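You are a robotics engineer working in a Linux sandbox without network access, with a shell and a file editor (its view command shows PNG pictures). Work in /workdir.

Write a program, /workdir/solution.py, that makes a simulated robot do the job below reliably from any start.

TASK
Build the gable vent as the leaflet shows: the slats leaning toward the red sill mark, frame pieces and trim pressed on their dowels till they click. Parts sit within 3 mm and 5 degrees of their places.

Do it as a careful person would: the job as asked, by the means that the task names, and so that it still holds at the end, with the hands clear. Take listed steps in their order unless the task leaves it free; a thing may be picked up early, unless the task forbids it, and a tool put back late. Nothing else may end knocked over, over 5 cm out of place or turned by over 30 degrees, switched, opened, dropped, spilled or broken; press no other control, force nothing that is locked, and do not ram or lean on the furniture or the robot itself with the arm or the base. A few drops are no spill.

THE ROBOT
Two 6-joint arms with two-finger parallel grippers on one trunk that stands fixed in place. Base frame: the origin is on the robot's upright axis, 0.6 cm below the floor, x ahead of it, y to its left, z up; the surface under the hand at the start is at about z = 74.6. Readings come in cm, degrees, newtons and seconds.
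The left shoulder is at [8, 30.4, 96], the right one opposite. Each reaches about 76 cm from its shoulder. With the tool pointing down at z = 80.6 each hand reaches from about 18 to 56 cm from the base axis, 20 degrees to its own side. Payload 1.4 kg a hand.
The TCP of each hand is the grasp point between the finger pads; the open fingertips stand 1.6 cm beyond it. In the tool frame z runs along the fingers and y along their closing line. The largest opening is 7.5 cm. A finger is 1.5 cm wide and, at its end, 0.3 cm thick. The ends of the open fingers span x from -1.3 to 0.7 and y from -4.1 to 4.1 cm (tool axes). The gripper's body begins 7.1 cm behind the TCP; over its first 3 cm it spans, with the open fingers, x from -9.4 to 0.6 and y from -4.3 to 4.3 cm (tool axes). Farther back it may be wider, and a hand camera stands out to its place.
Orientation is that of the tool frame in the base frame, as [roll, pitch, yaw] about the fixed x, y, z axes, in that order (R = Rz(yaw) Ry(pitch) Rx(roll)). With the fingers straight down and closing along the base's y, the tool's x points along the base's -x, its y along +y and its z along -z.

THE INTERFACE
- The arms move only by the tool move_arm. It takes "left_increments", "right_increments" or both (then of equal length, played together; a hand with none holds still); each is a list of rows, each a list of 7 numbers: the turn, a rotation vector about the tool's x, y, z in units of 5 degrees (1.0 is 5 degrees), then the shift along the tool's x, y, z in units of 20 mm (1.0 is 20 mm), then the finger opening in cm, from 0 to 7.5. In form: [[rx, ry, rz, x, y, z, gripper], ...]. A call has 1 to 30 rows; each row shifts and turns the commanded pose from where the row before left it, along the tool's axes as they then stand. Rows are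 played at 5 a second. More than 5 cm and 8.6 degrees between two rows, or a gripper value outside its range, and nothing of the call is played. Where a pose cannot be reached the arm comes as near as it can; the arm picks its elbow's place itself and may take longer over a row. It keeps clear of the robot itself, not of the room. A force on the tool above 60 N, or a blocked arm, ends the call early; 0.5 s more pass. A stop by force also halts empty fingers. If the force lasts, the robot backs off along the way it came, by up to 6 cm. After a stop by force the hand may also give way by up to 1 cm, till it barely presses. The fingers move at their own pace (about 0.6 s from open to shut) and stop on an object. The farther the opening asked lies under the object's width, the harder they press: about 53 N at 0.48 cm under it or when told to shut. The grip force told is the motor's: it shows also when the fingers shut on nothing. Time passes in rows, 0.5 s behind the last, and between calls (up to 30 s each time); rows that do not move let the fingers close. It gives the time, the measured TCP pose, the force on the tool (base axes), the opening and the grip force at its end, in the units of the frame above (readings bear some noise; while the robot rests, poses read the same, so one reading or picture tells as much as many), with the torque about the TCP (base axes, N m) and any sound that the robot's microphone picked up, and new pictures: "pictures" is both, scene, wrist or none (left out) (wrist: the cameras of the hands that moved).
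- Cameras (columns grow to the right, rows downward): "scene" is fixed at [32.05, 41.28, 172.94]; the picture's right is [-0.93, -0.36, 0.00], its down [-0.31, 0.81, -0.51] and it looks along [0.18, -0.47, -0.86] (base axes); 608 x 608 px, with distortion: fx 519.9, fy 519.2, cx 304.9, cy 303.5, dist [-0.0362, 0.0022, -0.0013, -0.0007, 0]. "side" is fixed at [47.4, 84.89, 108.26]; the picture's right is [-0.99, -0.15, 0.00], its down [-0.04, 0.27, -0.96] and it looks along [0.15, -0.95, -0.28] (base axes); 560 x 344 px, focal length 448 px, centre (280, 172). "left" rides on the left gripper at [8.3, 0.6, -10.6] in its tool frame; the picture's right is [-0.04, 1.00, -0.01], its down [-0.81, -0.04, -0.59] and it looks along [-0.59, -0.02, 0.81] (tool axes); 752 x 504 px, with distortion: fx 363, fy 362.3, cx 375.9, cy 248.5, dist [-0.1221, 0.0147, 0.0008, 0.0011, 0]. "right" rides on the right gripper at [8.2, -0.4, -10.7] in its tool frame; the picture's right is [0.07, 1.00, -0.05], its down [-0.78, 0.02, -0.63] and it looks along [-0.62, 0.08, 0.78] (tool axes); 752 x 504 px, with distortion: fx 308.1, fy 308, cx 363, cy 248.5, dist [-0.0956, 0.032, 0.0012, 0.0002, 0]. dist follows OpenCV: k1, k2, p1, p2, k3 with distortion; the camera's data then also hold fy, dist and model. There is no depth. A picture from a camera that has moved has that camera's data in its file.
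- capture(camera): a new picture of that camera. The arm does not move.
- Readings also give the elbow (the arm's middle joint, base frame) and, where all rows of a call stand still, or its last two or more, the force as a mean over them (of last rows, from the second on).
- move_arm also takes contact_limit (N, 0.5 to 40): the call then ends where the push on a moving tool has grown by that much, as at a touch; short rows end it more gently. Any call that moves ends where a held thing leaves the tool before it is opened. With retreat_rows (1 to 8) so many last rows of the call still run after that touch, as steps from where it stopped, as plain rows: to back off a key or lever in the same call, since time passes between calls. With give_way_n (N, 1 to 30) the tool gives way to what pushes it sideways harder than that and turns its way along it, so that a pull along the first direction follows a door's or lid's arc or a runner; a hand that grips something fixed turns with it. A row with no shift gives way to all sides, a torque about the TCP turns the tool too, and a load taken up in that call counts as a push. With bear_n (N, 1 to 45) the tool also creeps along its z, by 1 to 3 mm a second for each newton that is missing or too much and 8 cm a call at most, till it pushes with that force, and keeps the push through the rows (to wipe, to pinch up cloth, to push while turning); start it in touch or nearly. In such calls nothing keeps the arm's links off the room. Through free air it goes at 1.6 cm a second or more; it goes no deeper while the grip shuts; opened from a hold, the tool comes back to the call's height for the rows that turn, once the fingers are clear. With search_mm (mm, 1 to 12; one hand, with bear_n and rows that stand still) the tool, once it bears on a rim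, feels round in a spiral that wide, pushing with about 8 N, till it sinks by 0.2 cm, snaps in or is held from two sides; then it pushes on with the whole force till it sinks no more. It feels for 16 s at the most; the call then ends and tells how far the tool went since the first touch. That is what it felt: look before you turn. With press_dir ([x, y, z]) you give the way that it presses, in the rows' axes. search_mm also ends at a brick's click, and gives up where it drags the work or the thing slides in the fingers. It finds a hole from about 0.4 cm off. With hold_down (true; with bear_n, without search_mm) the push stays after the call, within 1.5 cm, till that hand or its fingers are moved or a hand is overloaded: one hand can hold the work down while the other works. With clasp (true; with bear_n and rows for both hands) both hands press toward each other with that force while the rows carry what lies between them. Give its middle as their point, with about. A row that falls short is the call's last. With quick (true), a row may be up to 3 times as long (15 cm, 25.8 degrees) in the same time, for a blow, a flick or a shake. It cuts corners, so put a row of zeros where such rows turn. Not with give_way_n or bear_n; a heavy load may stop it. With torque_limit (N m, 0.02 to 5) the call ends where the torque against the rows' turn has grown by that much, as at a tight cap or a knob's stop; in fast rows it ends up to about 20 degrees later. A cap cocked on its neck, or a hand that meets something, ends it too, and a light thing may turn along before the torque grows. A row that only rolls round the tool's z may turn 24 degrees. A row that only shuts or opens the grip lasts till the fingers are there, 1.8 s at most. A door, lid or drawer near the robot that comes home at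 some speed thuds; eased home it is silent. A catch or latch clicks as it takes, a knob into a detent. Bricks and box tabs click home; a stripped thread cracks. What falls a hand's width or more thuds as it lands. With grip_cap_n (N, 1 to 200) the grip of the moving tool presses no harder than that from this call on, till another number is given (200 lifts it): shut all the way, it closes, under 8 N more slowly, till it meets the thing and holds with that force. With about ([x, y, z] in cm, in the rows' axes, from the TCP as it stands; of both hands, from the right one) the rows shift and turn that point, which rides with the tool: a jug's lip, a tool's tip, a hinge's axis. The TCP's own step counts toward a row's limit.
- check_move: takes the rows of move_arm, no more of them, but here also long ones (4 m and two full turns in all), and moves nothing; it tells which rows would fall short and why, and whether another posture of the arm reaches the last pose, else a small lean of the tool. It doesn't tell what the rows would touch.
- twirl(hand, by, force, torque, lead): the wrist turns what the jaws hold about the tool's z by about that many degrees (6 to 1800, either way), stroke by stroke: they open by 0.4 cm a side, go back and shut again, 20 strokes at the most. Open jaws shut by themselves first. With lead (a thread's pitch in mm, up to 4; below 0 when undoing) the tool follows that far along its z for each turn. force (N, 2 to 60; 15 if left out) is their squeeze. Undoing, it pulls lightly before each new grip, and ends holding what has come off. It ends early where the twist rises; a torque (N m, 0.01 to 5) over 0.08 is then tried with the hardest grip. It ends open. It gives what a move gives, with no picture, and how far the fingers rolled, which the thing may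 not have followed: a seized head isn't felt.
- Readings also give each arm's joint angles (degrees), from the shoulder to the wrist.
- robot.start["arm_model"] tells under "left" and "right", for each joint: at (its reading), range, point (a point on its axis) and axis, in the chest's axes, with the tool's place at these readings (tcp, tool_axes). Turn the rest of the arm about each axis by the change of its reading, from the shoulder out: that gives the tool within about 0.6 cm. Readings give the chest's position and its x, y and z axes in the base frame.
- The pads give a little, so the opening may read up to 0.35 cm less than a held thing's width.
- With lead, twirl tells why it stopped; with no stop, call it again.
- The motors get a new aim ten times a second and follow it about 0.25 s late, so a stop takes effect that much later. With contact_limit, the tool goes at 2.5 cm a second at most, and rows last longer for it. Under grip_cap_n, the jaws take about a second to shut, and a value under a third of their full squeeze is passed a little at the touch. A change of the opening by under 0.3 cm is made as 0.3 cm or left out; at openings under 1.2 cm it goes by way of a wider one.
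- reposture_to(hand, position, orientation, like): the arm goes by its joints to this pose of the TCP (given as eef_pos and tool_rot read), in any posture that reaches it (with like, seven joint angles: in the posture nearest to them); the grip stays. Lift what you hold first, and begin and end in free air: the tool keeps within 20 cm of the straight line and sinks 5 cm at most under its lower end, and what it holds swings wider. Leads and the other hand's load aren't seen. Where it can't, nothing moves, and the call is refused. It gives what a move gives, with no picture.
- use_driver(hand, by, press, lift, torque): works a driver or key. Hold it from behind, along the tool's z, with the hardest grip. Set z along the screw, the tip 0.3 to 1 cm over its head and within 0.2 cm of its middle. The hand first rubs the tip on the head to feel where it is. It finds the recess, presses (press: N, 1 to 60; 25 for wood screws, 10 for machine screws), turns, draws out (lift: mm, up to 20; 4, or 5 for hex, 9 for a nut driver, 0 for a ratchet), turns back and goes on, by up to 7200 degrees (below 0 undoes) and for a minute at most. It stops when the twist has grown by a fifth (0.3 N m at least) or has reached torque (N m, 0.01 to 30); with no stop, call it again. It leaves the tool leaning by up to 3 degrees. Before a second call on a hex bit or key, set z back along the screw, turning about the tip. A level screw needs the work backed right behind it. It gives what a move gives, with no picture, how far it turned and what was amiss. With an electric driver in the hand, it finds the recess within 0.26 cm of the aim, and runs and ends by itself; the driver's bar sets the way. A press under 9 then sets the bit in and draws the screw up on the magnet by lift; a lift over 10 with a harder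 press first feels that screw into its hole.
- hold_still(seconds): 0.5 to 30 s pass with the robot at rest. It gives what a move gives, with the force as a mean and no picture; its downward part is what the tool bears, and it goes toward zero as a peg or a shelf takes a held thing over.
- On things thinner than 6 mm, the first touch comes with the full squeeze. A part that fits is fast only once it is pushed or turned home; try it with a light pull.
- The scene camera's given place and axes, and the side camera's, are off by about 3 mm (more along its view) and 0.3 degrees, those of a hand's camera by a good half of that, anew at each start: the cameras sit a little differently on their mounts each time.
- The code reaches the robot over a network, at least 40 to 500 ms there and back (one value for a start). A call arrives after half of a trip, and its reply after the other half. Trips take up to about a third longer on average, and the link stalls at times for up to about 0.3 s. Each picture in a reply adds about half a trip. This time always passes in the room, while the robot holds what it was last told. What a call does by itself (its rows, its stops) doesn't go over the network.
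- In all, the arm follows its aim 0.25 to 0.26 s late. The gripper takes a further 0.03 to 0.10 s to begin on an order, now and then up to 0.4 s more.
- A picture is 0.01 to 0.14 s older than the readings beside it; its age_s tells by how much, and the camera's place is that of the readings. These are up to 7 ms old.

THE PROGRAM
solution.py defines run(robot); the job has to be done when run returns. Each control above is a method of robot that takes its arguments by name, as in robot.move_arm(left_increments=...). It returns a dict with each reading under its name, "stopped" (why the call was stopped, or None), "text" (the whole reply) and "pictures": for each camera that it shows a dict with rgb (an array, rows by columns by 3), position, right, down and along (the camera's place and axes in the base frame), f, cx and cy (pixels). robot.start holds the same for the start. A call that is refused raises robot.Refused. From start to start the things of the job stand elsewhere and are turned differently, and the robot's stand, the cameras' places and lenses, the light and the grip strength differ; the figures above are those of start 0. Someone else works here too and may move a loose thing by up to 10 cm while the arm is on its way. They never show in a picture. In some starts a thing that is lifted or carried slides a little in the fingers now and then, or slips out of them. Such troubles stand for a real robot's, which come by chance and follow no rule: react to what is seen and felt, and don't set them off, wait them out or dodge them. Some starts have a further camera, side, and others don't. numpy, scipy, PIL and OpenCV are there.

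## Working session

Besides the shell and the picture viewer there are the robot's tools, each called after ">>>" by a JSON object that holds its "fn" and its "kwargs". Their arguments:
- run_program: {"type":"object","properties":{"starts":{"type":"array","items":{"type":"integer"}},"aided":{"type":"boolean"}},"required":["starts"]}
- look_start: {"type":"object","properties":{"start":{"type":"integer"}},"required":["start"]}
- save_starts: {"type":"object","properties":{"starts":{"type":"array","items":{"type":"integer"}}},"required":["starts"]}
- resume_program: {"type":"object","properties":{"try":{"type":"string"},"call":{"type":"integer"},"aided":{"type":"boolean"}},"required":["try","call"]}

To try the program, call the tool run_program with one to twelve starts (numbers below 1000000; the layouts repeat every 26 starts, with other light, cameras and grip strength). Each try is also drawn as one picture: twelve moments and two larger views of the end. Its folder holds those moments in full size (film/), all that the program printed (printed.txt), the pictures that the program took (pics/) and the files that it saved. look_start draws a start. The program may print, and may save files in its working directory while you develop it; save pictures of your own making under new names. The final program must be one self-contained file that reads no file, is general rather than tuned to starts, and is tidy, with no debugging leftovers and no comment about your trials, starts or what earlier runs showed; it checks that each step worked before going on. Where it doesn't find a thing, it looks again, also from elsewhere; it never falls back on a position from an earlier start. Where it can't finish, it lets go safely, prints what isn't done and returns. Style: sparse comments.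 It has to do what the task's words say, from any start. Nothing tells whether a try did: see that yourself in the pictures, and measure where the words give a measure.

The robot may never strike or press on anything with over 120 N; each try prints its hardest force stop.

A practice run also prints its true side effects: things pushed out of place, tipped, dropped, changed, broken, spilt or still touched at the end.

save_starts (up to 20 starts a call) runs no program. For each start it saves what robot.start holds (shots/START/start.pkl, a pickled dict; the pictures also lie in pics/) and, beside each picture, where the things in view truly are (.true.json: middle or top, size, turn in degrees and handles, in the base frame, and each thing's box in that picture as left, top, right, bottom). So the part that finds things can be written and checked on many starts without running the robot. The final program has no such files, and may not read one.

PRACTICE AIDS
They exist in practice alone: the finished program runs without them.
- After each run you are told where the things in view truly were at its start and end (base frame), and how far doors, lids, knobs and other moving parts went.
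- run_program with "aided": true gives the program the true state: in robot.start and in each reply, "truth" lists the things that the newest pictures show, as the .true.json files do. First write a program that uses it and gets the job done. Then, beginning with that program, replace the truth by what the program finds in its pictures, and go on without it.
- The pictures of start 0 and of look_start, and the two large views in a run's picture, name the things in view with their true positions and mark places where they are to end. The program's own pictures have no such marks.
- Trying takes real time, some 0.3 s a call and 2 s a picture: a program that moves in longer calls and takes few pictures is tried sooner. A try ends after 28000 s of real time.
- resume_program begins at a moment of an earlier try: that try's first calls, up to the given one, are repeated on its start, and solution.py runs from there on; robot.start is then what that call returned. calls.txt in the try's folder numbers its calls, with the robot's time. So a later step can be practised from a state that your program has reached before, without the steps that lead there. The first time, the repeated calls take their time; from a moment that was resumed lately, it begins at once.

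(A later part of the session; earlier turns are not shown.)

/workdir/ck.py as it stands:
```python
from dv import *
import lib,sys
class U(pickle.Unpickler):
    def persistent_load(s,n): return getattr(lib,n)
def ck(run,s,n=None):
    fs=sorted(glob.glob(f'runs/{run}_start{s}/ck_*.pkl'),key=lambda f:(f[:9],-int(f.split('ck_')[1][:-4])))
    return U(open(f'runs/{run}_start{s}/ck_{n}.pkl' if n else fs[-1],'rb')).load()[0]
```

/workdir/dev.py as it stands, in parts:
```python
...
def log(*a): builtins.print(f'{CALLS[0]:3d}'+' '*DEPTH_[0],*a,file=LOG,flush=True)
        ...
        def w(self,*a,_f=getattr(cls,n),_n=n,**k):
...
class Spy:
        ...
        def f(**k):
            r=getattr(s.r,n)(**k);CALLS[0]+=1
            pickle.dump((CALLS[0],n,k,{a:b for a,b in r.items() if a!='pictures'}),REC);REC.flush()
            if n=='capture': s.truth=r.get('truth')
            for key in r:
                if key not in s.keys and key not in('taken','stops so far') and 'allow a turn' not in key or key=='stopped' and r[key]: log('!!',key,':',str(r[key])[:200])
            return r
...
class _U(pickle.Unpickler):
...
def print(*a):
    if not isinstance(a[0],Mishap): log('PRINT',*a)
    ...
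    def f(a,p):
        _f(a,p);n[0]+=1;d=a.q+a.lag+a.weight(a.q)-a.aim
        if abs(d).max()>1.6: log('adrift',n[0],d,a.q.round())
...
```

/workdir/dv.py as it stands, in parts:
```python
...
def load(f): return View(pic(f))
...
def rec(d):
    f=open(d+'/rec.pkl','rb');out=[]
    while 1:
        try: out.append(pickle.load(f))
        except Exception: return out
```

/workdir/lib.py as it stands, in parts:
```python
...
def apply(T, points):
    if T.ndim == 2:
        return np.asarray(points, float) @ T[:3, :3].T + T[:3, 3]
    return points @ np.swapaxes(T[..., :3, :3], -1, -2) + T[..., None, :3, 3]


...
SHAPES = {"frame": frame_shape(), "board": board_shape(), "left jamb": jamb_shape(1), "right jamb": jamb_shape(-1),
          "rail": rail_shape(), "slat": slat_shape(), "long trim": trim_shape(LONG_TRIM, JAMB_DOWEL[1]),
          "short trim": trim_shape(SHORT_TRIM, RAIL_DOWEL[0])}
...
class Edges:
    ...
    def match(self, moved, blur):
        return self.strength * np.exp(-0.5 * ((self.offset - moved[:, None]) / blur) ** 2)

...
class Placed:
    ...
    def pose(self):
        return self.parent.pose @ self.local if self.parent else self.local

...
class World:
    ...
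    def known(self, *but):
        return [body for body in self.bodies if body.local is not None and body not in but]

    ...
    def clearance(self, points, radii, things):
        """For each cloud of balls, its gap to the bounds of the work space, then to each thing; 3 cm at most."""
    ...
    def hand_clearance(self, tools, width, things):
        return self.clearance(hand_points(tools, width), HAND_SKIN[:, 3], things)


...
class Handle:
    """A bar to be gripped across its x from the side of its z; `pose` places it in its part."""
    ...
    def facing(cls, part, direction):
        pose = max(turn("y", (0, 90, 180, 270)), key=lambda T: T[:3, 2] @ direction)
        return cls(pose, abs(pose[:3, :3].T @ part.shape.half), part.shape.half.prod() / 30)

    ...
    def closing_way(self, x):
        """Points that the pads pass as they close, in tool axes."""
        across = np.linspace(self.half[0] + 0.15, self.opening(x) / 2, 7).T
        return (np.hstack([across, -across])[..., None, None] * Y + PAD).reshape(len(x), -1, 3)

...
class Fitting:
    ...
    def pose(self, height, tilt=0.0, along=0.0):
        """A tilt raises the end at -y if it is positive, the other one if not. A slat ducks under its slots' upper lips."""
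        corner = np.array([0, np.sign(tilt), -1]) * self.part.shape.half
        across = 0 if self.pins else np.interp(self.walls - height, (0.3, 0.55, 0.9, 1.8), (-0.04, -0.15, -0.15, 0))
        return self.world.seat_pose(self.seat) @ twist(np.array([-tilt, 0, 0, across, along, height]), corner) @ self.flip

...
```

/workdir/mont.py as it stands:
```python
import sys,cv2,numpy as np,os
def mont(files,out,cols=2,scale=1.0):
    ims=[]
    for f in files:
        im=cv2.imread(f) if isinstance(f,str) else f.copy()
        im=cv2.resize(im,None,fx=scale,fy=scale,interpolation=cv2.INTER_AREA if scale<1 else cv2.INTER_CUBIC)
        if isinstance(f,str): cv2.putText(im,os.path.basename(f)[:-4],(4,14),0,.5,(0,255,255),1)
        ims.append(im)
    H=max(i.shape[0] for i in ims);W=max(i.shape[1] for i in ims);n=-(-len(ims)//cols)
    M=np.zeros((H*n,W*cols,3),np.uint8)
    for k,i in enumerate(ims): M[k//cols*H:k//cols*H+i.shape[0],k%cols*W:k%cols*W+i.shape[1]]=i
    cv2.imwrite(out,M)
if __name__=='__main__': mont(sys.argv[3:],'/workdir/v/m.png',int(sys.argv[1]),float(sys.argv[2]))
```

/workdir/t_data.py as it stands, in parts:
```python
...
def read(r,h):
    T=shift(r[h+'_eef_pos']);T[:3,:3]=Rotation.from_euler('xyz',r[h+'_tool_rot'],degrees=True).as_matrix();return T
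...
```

View /workdir/v/m.png

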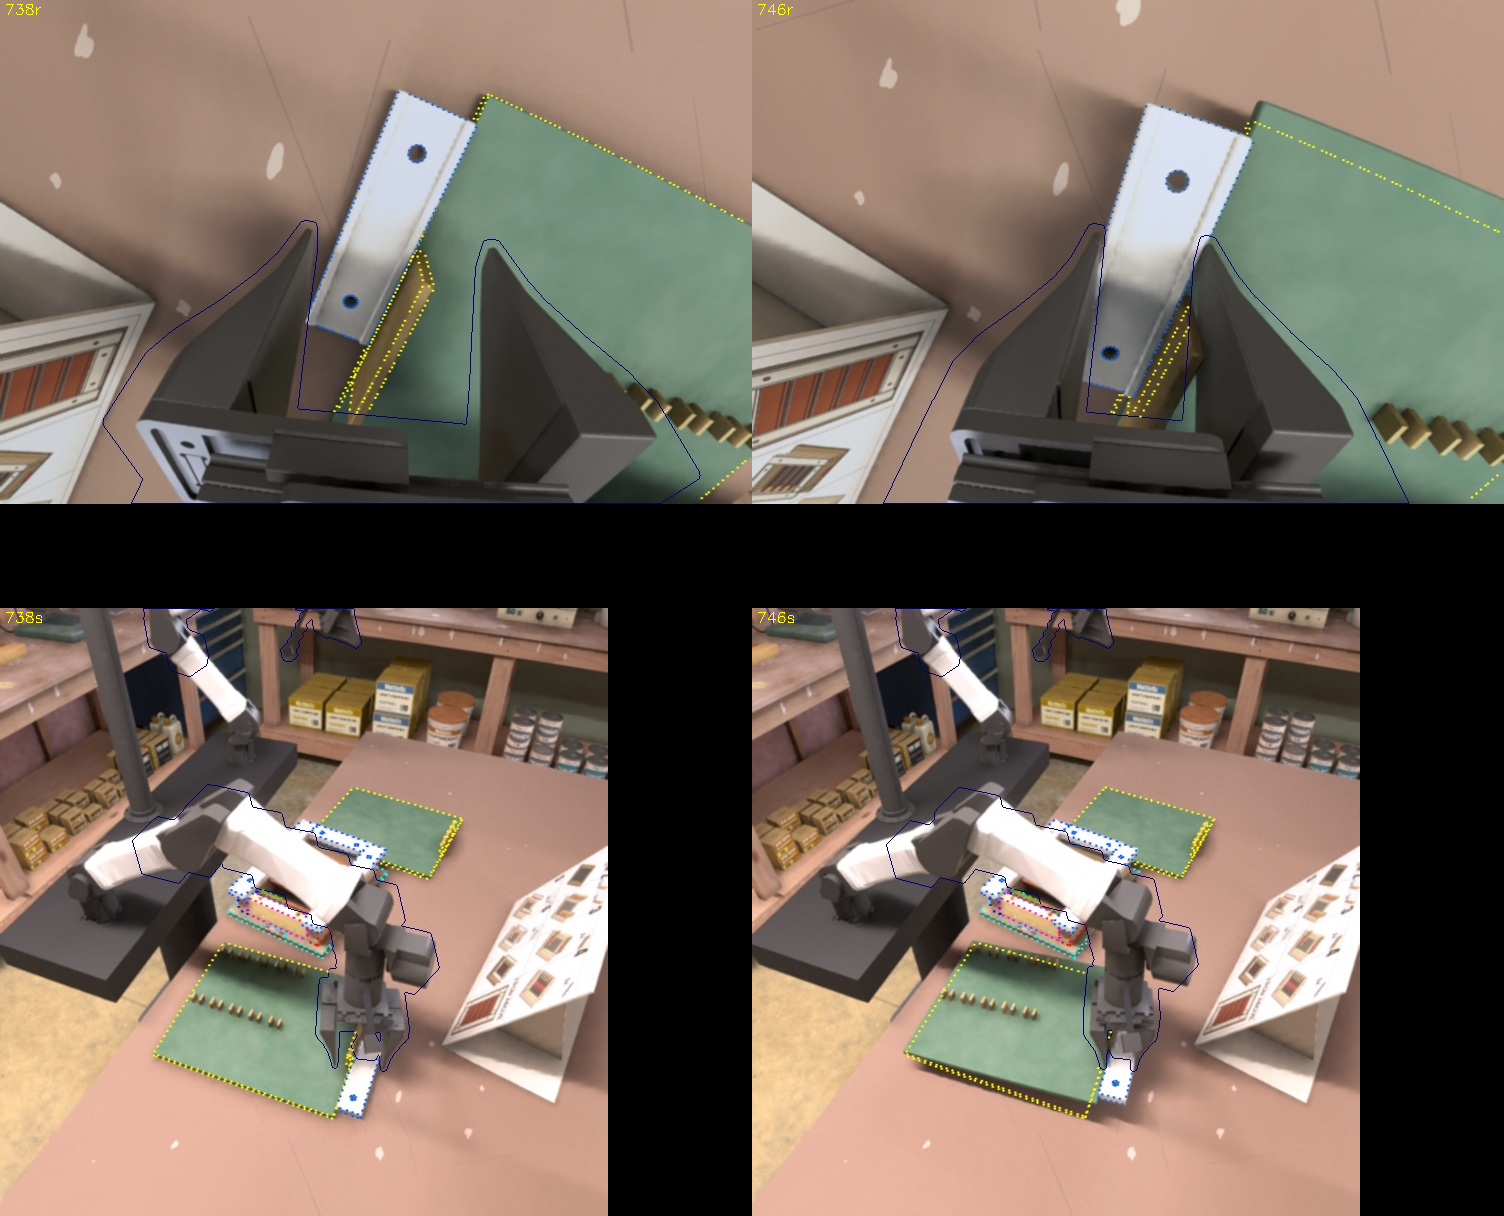

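```bash
cd /workdir && cat > /tmp/a.py <<'E'
from dv import *
from ck import *
import re
rows=[]
for d in sorted(glob.glob('runs/03[0356]_start*')):
    R={c:(n,k,r) for c,n,k,r in rec(d)};L=open(d+'/log.txt').read().split('\n')
    fs=sorted(glob.glob(d+'/ck_*.pkl'),key=lambda f:int(f.split('ck_')[1][:-4]))
    try: size=U(open(fs[1],'rb')).load()[0].world.size
    except Exception as e: print(d,e);continue
    kind=None
    for l in L:
        m=re.match(r'\s*(\d+)\s+close_on ([a-z ]+)@',l)
        if m: kind=m[2]
        m=re.match(r'\s*(\d+)\s+lift ([LR]) G\(. c([\d.]+) \[(.*)\]',l)
        if m:
            c=int(m[1]);s={'L':'left','R':'right'}[m[2]];x=np.array(m[4].split(),float);h=lib.SHAPES[kind].half*size*2
            w0=R[c][2][s+'_width'];k=c+1
            while R[k+1][0]=='move_arm' and k<c+2:k+=1
            w1=R[k][2][s+'_width'];nom=min((h[0],h[2]),key=lambda v:abs(v-w0))
            rows.append((d[5:],c,kind,w0-nom,w1-nom,x[5],x[6],x[3]))
a=np.array([r[3:] for r in rows])
for kind in sorted({r[2] for r in rows}):
    b=a[[r[2]==kind for r in rows]];print(kind,len(b),np.percentile(b[:,0],(2,25,50,75,90,97)),np.percentile(b[:,1],(2,25,50,75,90,97)))
for r in rows:
    if max(r[3:5])>0.05: print(r[:3],np.round(r[3:],2))
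E
python3 - < /tmp/a.py; cat > /tmp/b.py <<'E'
from ck import *
job=ck('036',74,733);w=job.world;P=job.planner
part=[p for p in w.parts if not p.fixed][0];h=lib.Handle.facing(part,part.pose[2,:3]);x=np.array([[-0.3,1.5,12.3,0.4,1.1,17.5,-0.3]])
tools=part.pose@h.tools(x);others=w.known(part)
for zmin in (-2,-3.5,-5):
    lib.PAD=np.array([(a,0,z) for z in np.arange(lib.TIP,zmin,-0.8) for a in np.arange(lib.FINGER_FRONT,z-2.2,-0.6)])
    print(zmin,len(lib.PAD),w.clearance(apply(tools,h.closing_way(x)),0,others)[0,1:].min())
for wd in (7,6,5,4.5,4.2,3.9): print(wd,w.hand_clearance(tools,wd,others)[0,1:].min())
print(part.pose,w.table)
E
python3 - < /tmp/b.py
```

```text
runs/033_start54 list index out of range
left jamb 43 [-0.06 -0.05 -0.04 -0.03 -0.01  0.08] [-2.29 -0.06 -0.04 -0.03 -0.01  0.02]
long trim 77 [-0.07 -0.06 -0.05 -0.03 -0.02 -0.01] [-0.08 -0.06 -0.05 -0.03 -0.02 -0.01]
rail 82 [-0.08 -0.06 -0.05 -0.04 -0.03  0.07] [-0.08 -0.07 -0.05 -0.04 -0.03  0.07]
right jamb 42 [-0.07 -0.05 -0.04 -0.03 -0.02 -0.02] [-2.31 -0.06 -0.04 -0.03 -0.03 -0.02]
short trim 79 [-0.09 -0.06 -0.05 -0.04 -0.03 -0.01] [-0.09 -0.06 -0.05 -0.04 -0.03 -0.01]
slat 195 [-0.08 -0.07 -0.06 -0.05 -0.05 -0.04] [-0.08 -0.07 -0.06 -0.06 -0.05 -0.04]
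('030_start49', 65, 'left jamb') [ 0.23  0.02  0.   15.6   1.2 ]
('030_start49', 236, 'rail') [ 0.16  0.14 14.3   0.    1.3 ]
('033_start79', 781, 'short trim') [  0.1   0.1 -17.9   6.5   0.9]
('036_start69', 268, 'rail') [  0.13   0.13 -12.2    9.6    1.  ]
('036_start74', 741, 'short trim') [ 0.33  0.25 17.5  -0.3   0.4 ]
('036_start75', 64, 'left jamb') [ 0.1   0.07 -0.2  20.    0.8 ]
('036_start75', 242, 'rail') [0.24 0.22 9.5  0.6  1.3 ]
-2 27 0.13601735532033216
-3.5 47 0.13601735532033216
-5 72 0.13601735532033216
7 0.1382111243196516
6 0.14232704101948285
5 0.14644295771929988
4.5 0.1485009160692084
4.2 0.14973569107915635
3.9 0.059287688577816855
[[ -1.    -0.02  -0.02  58.79]
 [  0.02  -1.     0.   -39.1 ]
 [ -0.02   0.     1.    74.99]
 [  0.     0.     0.     1.  ]] 74.27715000950754
```

```bash
cd /workdir && ls && wc -l src/*.py
```

```text
__pycache__
ba.pkl
ba.py
bm.py
build.py
bv.py
cam.py
ck.py
cm.py
col.npy
col.py
dev.py
dv.py
ed.py
em.py
em2.py
em3.py
fm.py
fr.py
gw.py
hook.py
hv.py
inj.py
kin.py
lay.py
lb
lf.py
lg
lib.py
mont.py
ov
pics
pk.py
reg.pkl
reg.py
resume.txt
rp.py
runs
sd.py
sg.py
shots
smoke.py
solution.py
src
start0
sv.py
svc.py
t1.py
t2.py
t3.py
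t4.py
t_a.py
t_b.py
t_data.py
t_f.py
t_fric.py
t_r.py
t_r2.py
t_s.py
tr.py
tt.py
v
wr.py
xr.py
   178 src/a_geometry.py
   188 src/b_shapes.py
   262 src/c_vision.py
   238 src/d_arm.py
   204 src/e_world.py
   231 src/f_finding.py
   516 src/g_plan.py
   133 src/h_motion.py
   117 src/i_survey.py
   421 src/j_job.py
  2488 total
```

```bash
cd /workdir && cat src/j_job.py
```

```text
# ---------------------------------------------------------------- the job

# One corner goes in first and is laid against its wall, then the other end comes down: depth, tilt, shift along the part.
THREADING = np.array([(0.1, 4, -0.25), (0.4, 4, -0.25), (0.4, 4, -0.25), (0.4, 4, 0), (0.4, 4, 0.2), (0.4, 3, 0.22),
                      (0.45, 2, 0.22), (0.5, 1, 0.22), (0.55, 0, 0.18)])


class Fitting:
    """A part's way into its seat: at the height `walls` it gets between its neighbours, at `pins` onto its dowels."""

    def __init__(self, world, seat, part, flip):
        self.world, self.seat, self.part, self.flip = world, seat, part, flip
        lean = np.radians(LEAN)
        walls = {"slat": JAMB[2] / np.cos(lean) + SLAT[2] + SLAT[0] * np.tan(lean), "rail": 2 * JAMB[2],
                 "short trim": 2 * LONG_TRIM[2]}
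        self.walls, self.pins = world.size * walls.get(part.kind, 0), world.size * DOWEL_HEIGHT * (part.kind != "slat")
        self.top, self.feet = max(self.walls, self.pins), np.array([(0, -0.8, -1), (0, 0.8, -1)]) * part.shape.half
        self.up = self.pose(0)[:3, 2]

    def pose(self, height, tilt=0.0, along=0.0):
        """A tilt raises the end at -y if it is positive, the other one if not. A slat ducks under its slots' upper lips."""
        corner = np.array([0, np.sign(tilt), -1]) * self.part.shape.half
        across = 0 if self.pins else np.interp(self.walls - height, (0.3, 0.55, 0.9, 1.8), (-0.04, -0.15, -0.15, 0))
        return self.world.seat_pose(self.seat) @ twist(np.array([-tilt, 0, 0, across, along, height]), corner) @ self.flip

    def tool(self, *place):
        return self.pose(*place) @ inv(self.part.local)

    @property
    def ends(self):
        return apply(self.part.local, self.feet)

    def offsets(self):
        return apply(inv(self.pose(0)) @ self.part.pose, self.feet) - self.feet

    def heights(self):
        return self.offsets() @ self.pose(0)[2, :3] / self.up[2]

    def entered(self):
        return (abs(self.offsets()) < (0.45, 0.45, 0.85 * self.pins or 3)).all()


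class Job(Surveyor):
    def __init__(self, robot):
        super().__init__(robot)
        self.seats = leaflet()

    def build(self):
        for seat in self.seats:
            self.persist(seat)
        self.park()

    def persist(self, seat):
        mishap, self.clicked = None, False
        for attempt in range(12):
            try:
                for arm in self.arms.values():
                    if arm.held and attempt % 2 == 0:
                        self.set_down(arm)
                if mishap or self.world.edge is None:
                    self.survey(mishap and mishap.place)
                    self.bring_frame()
                return self.fill(seat)
            except Mishap as error:
                print(mishap := error)
        raise mishap

    def fill(self, seat):
        fitting, seen = self.occupant(seat), 0
        for arm in self.arms.values() if fitting else ():
            if arm.held:
                self.set_down(arm)
            seen = self.oversee(arm, fitting.part, fitting.part.pose, seen)
        if not seat.part:
            holder = next((arm for arm in self.arms.values() if arm.held), None)
            self.secure(fitting or self.mount(self.get_ready(holder or self.fetch(seat), seat), seat))
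        self.check(seat.part, 0.5)

    def occupant(self, seat):
        for part in self.world.known():
            if part.kind == seat.kind and not isinstance(part.parent, Arm):
                for fitting in (Fitting(self.world, seat, part, flip) for flip in part.shape.flips[:2]):
                    if fitting.entered():
                        return fitting
        return None

    def close_on(self, part, grasp):
        """Takes hold of a part that lies free or is held out by the other hand."""
        world, arm, giver = self.world, grasp.arm, part.parent if isinstance(part.parent, Arm) else None

        def tool(back):
            return part.pose @ grasp.tool @ shift(-back * Z)

        if not giver:
            self.park(world.other(arm))
        arm.opening, planned, skew = grasp.opening, part.middle, apart(grasp.tool, grasp.squared)[1]
        self.travel(arm, arm.solve(tool(grasp.depth + 3.5)))
        part.doubt(0.4, 0.08)
        views = self.confirm(part, arm.side, giver.side if giver else "scene")
        loose = () if self.surveyed else world.known(part, *world.boards, *world.stack(world.frame))
        neighbours = [body for body in loose if norm(body.middle - planned) < 20]
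        shifted = norm(part.middle - planned) > (2.5 if self.surveyed else 1)
        if not giver and (shifted or any(gone([body], views) for body in neighbours)):
            raise Mishap(f"things have moved near the {part.kind}", planned)
        try:
            self.glide(arm, tool(grasp.depth + 0.7))
            self.settle(arm, tool(grasp.depth + 0.7), 0.13, loose=arm.pose[:3, 2], tries=3)
            self.glide(arm, tool(0), 0.7)
            if self.settle(arm, tool(0), 0.15, tries=2) > 0.6:
                raise Mishap(f"the fingers didn't get round the {part.kind}", planned)
            pose = part.pose
            self.grip(arm, 0)
            if not -0.5 < arm.width - grasp.width < 0.35 + skew / 20:
                raise Mishap(f"missed the {part.kind}", planned)
        except Mishap:
            self.planner.failed_grasps.append(tool(0))
            self.grip(arm, grasp.opening)
            self.withdraw(arm, -arm.pose[:3, 2], grasp.depth + 3.5)
            raise
        offset = (inv(arm.pose) @ pose @ grasp.tool)[:3, 3] * (1, 0, 1)
        part.put(arm.pose @ shift(offset) @ inv(grasp.squared), np.array((0.7, 2, 0.7)) + skew / 4,
                 np.array((0.15, 0.1, 0.15)) + skew / 60, arm, arm.pose)
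        arm.held, arm.clasp, self.surveyed = part, min(arm.width, grasp.width), False
        if giver:
            self.let_go(giver, 2.5)
            self.withdraw(giver, -giver.pose[:3, 2], 6)

    def let_go(self, arm, wider):
        arm.held = None
        self.grip(arm, arm.width + wider)

    def withdraw(self, arm, direction, distance):
        """Moves straight out, then bends toward the shoulder as far as the reach demands."""
        home = unit((shoulder(arm.side) - arm.pose[:3, 3]) * (1, 1, 0))
        share = np.linspace(0, 1, int(distance / 1.2) + 3)[1:, None]
        paths = [arm.solve(shift(part * distance * (share * direction + share ** 2 * bend * home)) @ arm.pose)
                 for part in (1, 0.6, 0.3) for bend in (0, 0.2, 0.5, 1)]
        self.follow(arm, next((p for p in paths if slack(p).min() > min(0, slack(arm.q) - 1)), paths[-1]))

    def set_down(self, arm):
        part, tool = arm.held, self.planner.resting_place(arm)
        self.travel(arm, arm.solve(shift(8 * Z) @ tool))
        self.glide(arm, shift(-0.4 * Z) @ tool, 0.7)
        part.forget()
        self.let_go(arm, 1.5)
        self.withdraw(arm, unit(Z - arm.pose[:3, 2]), 8)

    def bring_frame(self):
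        """Slides the frame to where the hands reach the seats that are left."""
        world, frame, seats = self.world, self.world.frame, [seat for seat in self.seats if not seat.part]
        for _ in range(0 if any(arm.held for arm in self.arms.values()) else 6):
            way = self.planner.frame_way(seats, 0.5 if len(world.stack(frame)) == 1 else 4)
            grasp, way = self.planner.frame_grasp(way) if len(way) > 1 else (None, way)
            if not grasp:
                return
            arm, tight = grasp.arm, self.planner.side_room(way[1:]).min() < 0
            self.close_on(frame, grasp)
            goal = shift((world.table + frame.shape.half[2] - way[-1, 2, 3]) * Z) @ way[-1]
            stops = [frame.pose, *way[1:]]
            try:
                self.follow(arm, arm.solve(np.vstack([line(a, b, 1.2, 4) for a, b in zip(stops, stops[1:])]) @ inv(frame.local)))
            finally:
                frame.put(goal, (0.02, 0.02, 3), (0.7, 0.7, 0.02))
                self.let_go(arm, grasp.opening - arm.width)
                self.withdraw(arm, unit(Z - arm.pose[:3, 2]), 9)
                if tight:
                    self.mistrust(frame.middle)
            self.confirm(frame, arm.side, "scene")
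            if tight:
                self.survey()

    def fetch(self, seat):
        parts = [part for part in self.world.known() if part.kind == seat.kind and not part.fixed]
        parts = [part for part in parts if self.world.over_frame(part)] or parts
        options = [(grasp, part) for part in parts if (grasp := self.planner.first_grasp(part, seat)) and grasp.cost < NO]
        if not options:
            if parts and self.surveyed:
                self.draw(parts[0])
            raise Mishap(f"no grasp on a {seat.kind}", parts[0].middle if parts else None)
        grasp, part = min(options, key=lambda o: o[0].cost)
        self.close_on(part, grasp)
        self.lift(grasp.arm, grasp)
        return grasp.arm

    def poise(self, part, place, newtons, stroke=0 * Z):
        """Brings the shut fingers over a place of a part; gives the arm, its pose in touch, and the place in tool axes."""
        cost, arm, tool = self.planner.pressing(apply(part.pose, place), newtons, stroke)
        if cost >= NO:
            raise Mishap(f"no way to press the {part.kind}", part.middle)
        grip = inv(part.pose) @ tool
        self.park(self.world.other(arm))
        arm.opening = 0
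        self.travel(arm, arm.solve(shift(3 * Z) @ tool))
        self.confirm(part, arm.side)
        return arm, part.pose @ grip, apply(inv(grip), place)

    def touch(self, arm, tool):
        self.glide(arm, shift(0.7 * Z) @ tool)
        self.settle(arm, shift(0.3 * Z) @ tool, 0.12, loose=Z, tries=3)

    def draw(self, part):
        place, stroke = self.planner.stroking(part)
        if place is not None:
            arm, tool, point = self.poise(part, place, 4, stroke)
            self.touch(arm, tool)
            rows = np.arange(16)
            forces = np.outer(np.interp(rows, (0, 2, 13, 15), (0, 4, 4, 0)), 0.3 * unit(stroke) - Z)
            self.push(arm, shift(np.outer(ramp(rows, 3, 12), stroke)) @ tool, forces, point)
            self.withdraw(arm, Z, 7)

    def lift(self, arm, grasp):
        """Takes the held part up, or puts it back if something else comes along."""
        part, start, inside = arm.held, arm.pose, self.world.over_frame(arm.held)
        for rise in (7,) if arm.width < grasp.width + 0.25 else (1.8, 6):
            self.withdraw(arm, Z, rise)
            if arm.width > grasp.width + 0.35 or (arm.tool(arm.goal) - arm.pose)[2, 3] > 3 or inside and self.frame_came(arm):
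                self.put_back(arm, start, grasp.opening - arm.width)
                self.planner.failed_grasps.append(start)
                raise Mishap(f"the {part.kind} doesn't come free", part.middle)

    def frame_came(self, arm):
        views = self.look(arm.side, "scene")
        return gone(self.world.stack(self.world.frame), views) and not self.trace_frame(views)

    def put_back(self, arm, tool, wider):
        self.glide(arm, tool, 0.5)
        arm.held.put(tool @ arm.held.local, 3, 0.5)
        self.let_go(arm, wider)
        self.withdraw(arm, -arm.pose[:3, 2], 7)

    def get_ready(self, arm, seat):
        """Passes the part from hand to hand till one holds it so that it can be seated."""
        part = arm.held
        for limit in (14, 20, 30, NO):
            part.doubt((0.5, 3, 0.5), (0.25, 0.05, 0.25), arm.pose)
            self.confirm(part, arm.side, "scene")
            cost = self.planner.seating(arm, seat)[0]
            if cost < limit:
                return arm
            _, pose, grasp = self.planner.handover(arm, part, seat, inv(part.local)[None], arm.width, np.zeros(1))
            if (grasp.cost >= NO or limit == NO) and cost < NO + 12:
                return arm
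            if grasp.cost >= NO or limit == NO:
                self.set_down(arm)
                raise Mishap(f"no way to hand the {part.kind} over", arm.pose[:3, 3])
            self.travel(arm, arm.solve(pose @ inv(part.local)))
            part.doubt((0.5, 3, 0.5), (0.2, 0.05, 0.2), arm.pose)
            self.confirm(part, arm.side, "scene")
            if norm(apply(part.pose, part.shape.hull) - apply(pose, part.shape.hull)).max() < 2:
                self.close_on(part, grasp)
                self.park(arm)
                arm = grasp.arm

    def mount(self, arm, seat):
        """Sets the held part onto its dowels or into its slots, and lets go."""
        world, part = self.world, arm.held
        _, flip, release = self.planner.seating(arm, seat)
        fitting, self.clicked = Fitting(world, seat, part, flip), False
        self.park(world.other(arm))
        self.travel(arm, arm.solve(fitting.tool(fitting.top + 2.5)))
        try:
            self.insert(arm, fitting, release + 0.2)
        except Mishap:
            if not self.clicked:
                self.back_out(arm, fitting)
                raise
        part.put(fitting.pose(0.2 if fitting.pins else 0), (1, 0.3, 0.1), (0.03, 0.05, 0.3 + release), world.frame)
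        self.let_go(arm, 0.8)
        self.withdraw(arm, fitting.up, 7)
        return fitting

    def back_out(self, arm, fitting):
        """Lifts the part out, rocking it so that the frame doesn't come along."""
        start, inside = arm.pose, arm.held and fitting.heights().min() < fitting.top - 0.2
        heights = np.arange(0.3, min(fitting.top, 4), 0.3)
        tools = shift(np.outer(heights, fitting.up)) @ start @ turn("y", 4 * np.sin(3 * heights))
        if inside and slack(arm.solve(tools)).min() > 0:
            self.push(arm, tools, np.zeros((len(tools), 3)), Z)
        self.withdraw(arm, fitting.up, 6)
        if inside and fitting.pins and self.frame_came(arm):
            self.put_back(arm, start, 0.8)

    def oversee(self, helper, part, pose, seen=0, postures=()):
        """Brings the free hand's camera to where it sees a side of a part that will be at this pose."""
        spots = grid((-1, 1), (-1, -0.5, 0.5, 1), (-1, 1))
        sides = unit(spots * (1, 0.2, 0) @ pose[:3, :3].T + 0.55 * Z)
        shown = sides[:, 2] > 0.2
        return self.watch(helper, apply(pose, spots[shown] * part.shape.half), sides[shown], 8, seen, postures)

    def check(self, part, doubt):
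        """Looks with both hands at a part and at the frame, either of which may have been shifted."""
        frame = self.world.frame
        if isinstance(part.parent, Arm):
            part.doubt(doubt * np.array((0.3, 4, 0.3)), doubt * np.array((0.35, 0.02, 0.35)), part.parent.pose)
        frame.doubt((0, 0, 0.5 * doubt), (0.2 * doubt, 0.2 * doubt, 0))
        if gone(self.world.stack(frame), self.confirm(part, *self.arms)):
            raise Mishap("the frame has moved", frame.middle)

    def insert(self, arm, fitting, last):
        postures, seen = [arm.solve(fitting.tool(height)) for height in (fitting.top, -1)], 0
        threading = THREADING * ((1.6, 1.3, 1.2) if fitting.part.kind == "rail" else 1)
        first = max((1, -1), key=lambda end: slack(arm.solve(fitting.tool(fitting.top + 1, 4 * end))))
        for attempt in range(10):
            if attempt % 5 == 0:
                seen = self.oversee(self.world.other(arm), fitting.part, fitting.pose(fitting.top), seen, postures)
                self.check(fitting.part, 1.3)
            height = fitting.heights().max()
            if self.clicked or height < last + (min(0.4 + attempt / 20, 0.56) if fitting.pins else 0.9):
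                return
            if self.planner.seating(arm, fitting.seat)[0] > NO + 12:
                break
            outside, end = 0 < fitting.walls < height + (0.25 if fitting.pins else 1.2), first * (1, -1, -1, 1)[attempt % 4]
            if outside or fitting.pins:
                height, lean = (fitting.walls, threading[0, 1:] * end) if outside else (fitting.pins, ())
                if attempt == 0 or outside:
                    self.glide(arm, fitting.tool(height + 0.8, *lean), 0.6)
                    self.settle(arm, fitting.tool(height + 0.45, *lean), 0.12, fitting.ends, fitting.up, 3)
                    self.check(fitting.part, 0.25)
                stray = shift(RANDOM.normal(0, 0.012 * attempt, 3) * (1, 1, 0))
                self.settle(arm, stray @ fitting.tool(height + 0.2, *lean), 0.07 + 0.03 * outside, fitting.ends, fitting.up, 10)
            if outside:
                self.push(arm, [fitting.tool(height - depth, tilt * end, along * end) for depth, tilt, along in threading],
                          0 * threading, Z)
                height -= threading[-1, 0]
            if fitting.pins:
                goal = fitting.pins + 0.6 if height > fitting.pins + 1 else last
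                self.slide(arm, fitting, height, goal, (3.5 if goal == last else 1.5) + attempt / 2)
            else:
                self.feed(arm, fitting, height, last, attempt)
            self.check(fitting.part, 1)
        raise Mishap(f"the {fitting.seat.name} doesn't go in", self.world.frame.middle)

    def slide(self, arm, fitting, start, end, newtons):
        """Pushes a part in along its way, and eases off where it has got to."""
        share = np.linspace(0, 1, 7 + int(start - end))[1:]
        self.push(arm, [fitting.tool(start + (end - start) * s ** 1.3) for s in share],
                  -np.outer(newtons * share ** 2.5, fitting.up), fitting.ends.mean(0))
        height = np.clip(fitting.heights().mean() + 0.1, end, fitting.top)
        self.push(arm, [fitting.tool(height)] * 2, -np.outer((newtons / 2, 0.3), fitting.up), fitting.ends.mean(0))

    def feed(self, arm, fitting, start, end, attempt):
        """Wriggles a slat down its slots in short strokes, as one that catches would drag the frame along."""
        share, wriggle = np.linspace(0, 1, 7)[1:], np.array((1, 1, -0.5, -0.5, 0.5, 0)) * (0.5 + attempt / 6)
        upper_side = unit(Z - fitting.up[2] * fitting.up)
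        for length in (1.4, 1.8, 2.4):
            goal = max(start - length, end)
            self.push(arm, [fitting.tool(start + (goal - start) * s) for s in share],
                      np.outer(wriggle, upper_side) - np.outer(share * (0.5 + attempt / 3), fitting.up), fitting.ends.mean(0))
            start = np.clip(fitting.heights().mean(), end, fitting.top)
            if goal == end or start > goal + 0.7:
                break
        dragged = abs(fitting.offsets()[:, 0].mean())
        self.world.frame.doubt((0, 0, dragged), (0.7 * dragged, 0.7 * dragged, 0))
        self.push(arm, [fitting.tool(start)] * 2, np.zeros((2, 3)), Z)

    def secure(self, fitting):
        """Presses a part home: till it clicks or, a slat, till it is seen to be down."""
        part, frame = fitting.part, self.world.frame
        (centre, half), holes = part.shape.boxes[0], part.shape.holes
        span = holes[0] if fitting.pins else 0.6 * half * Y
        presses = [(0, 52), (1, 36), (-1, 36), (0, 60)]
        while not self.clicked:
            self.check(part, 0.5)
            if not presses or not fitting.pins and fitting.heights().max() < 0.25:
                break
            share, most = presses.pop(0)
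            place = span * (1, share, 0) + (centre + half) * Z
            self.press(fitting, place, range(12, most + 1, 8) if fitting.pins else (3, most / 6))
            part.doubt((1, 0.2, 0), (0, 0, 0.2))
        if not fitting.pins:
            if fitting.heights().max() > 0.5:
                raise Mishap(f"{fitting.seat.name} isn't down", part.middle)
            part.put(fitting.pose(0), (0.3, 2, 0.3), 0.08, frame)
        elif self.clicked:
            part.put(fitting.pose(0), 0.15, 0.03, frame)
        else:
            if "trim" in part.kind:  # its two faces look much alike, and it only clicks with the beads up
                part.put(part.pose @ turn("y", 180), 1, 0.1)
            raise Mishap(f"the {fitting.seat.name} didn't click", part.middle)
        part.fixed, fitting.seat.part = True, part

    def press(self, fitting, place, forces):
        """Bears on a place of a part with the shut fingers, harder and harder."""
        part, newtons = fitting.part, 0
        arm, tool, point = self.poise(part, place, forces[-1] * 0.7)
        if not fitting.entered():
            raise Mishap(f"the {fitting.seat.name} has left its place", part.middle)
        try:
            self.touch(arm, tool)
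            for force in forces:
                self.push(arm, [tool] * 3, -np.outer(np.linspace(newtons, force, 3), Z), point)
                newtons = force
                if self.clicked:
                    break
            self.push(arm, [tool] * 7, -np.outer(np.linspace(newtons, 0, 7), Z), point)
        except Mishap as mishap:
            print(mishap)
        self.withdraw(arm, Z, 7)
        if not self.clicked:
            self.oversee(self.world.other(arm), part, part.pose)

    def give_up(self):
        for step, arm in itertools.product((self.set_down, self.park), self.arms.values()):
            try:
                if arm.held or step == self.park:
                    step(arm)
            except Exception as error:
                print(error)


def run(robot):
    job = Job(robot)
    try:
        job.build()
    except Exception as error:
        print("Stopping:", error)
        job.give_up()
    missing = [seat.name for seat in job.seats if not seat.part]
    print("Not done: " + ", ".join(missing) if missing else "The vent is built.")
```

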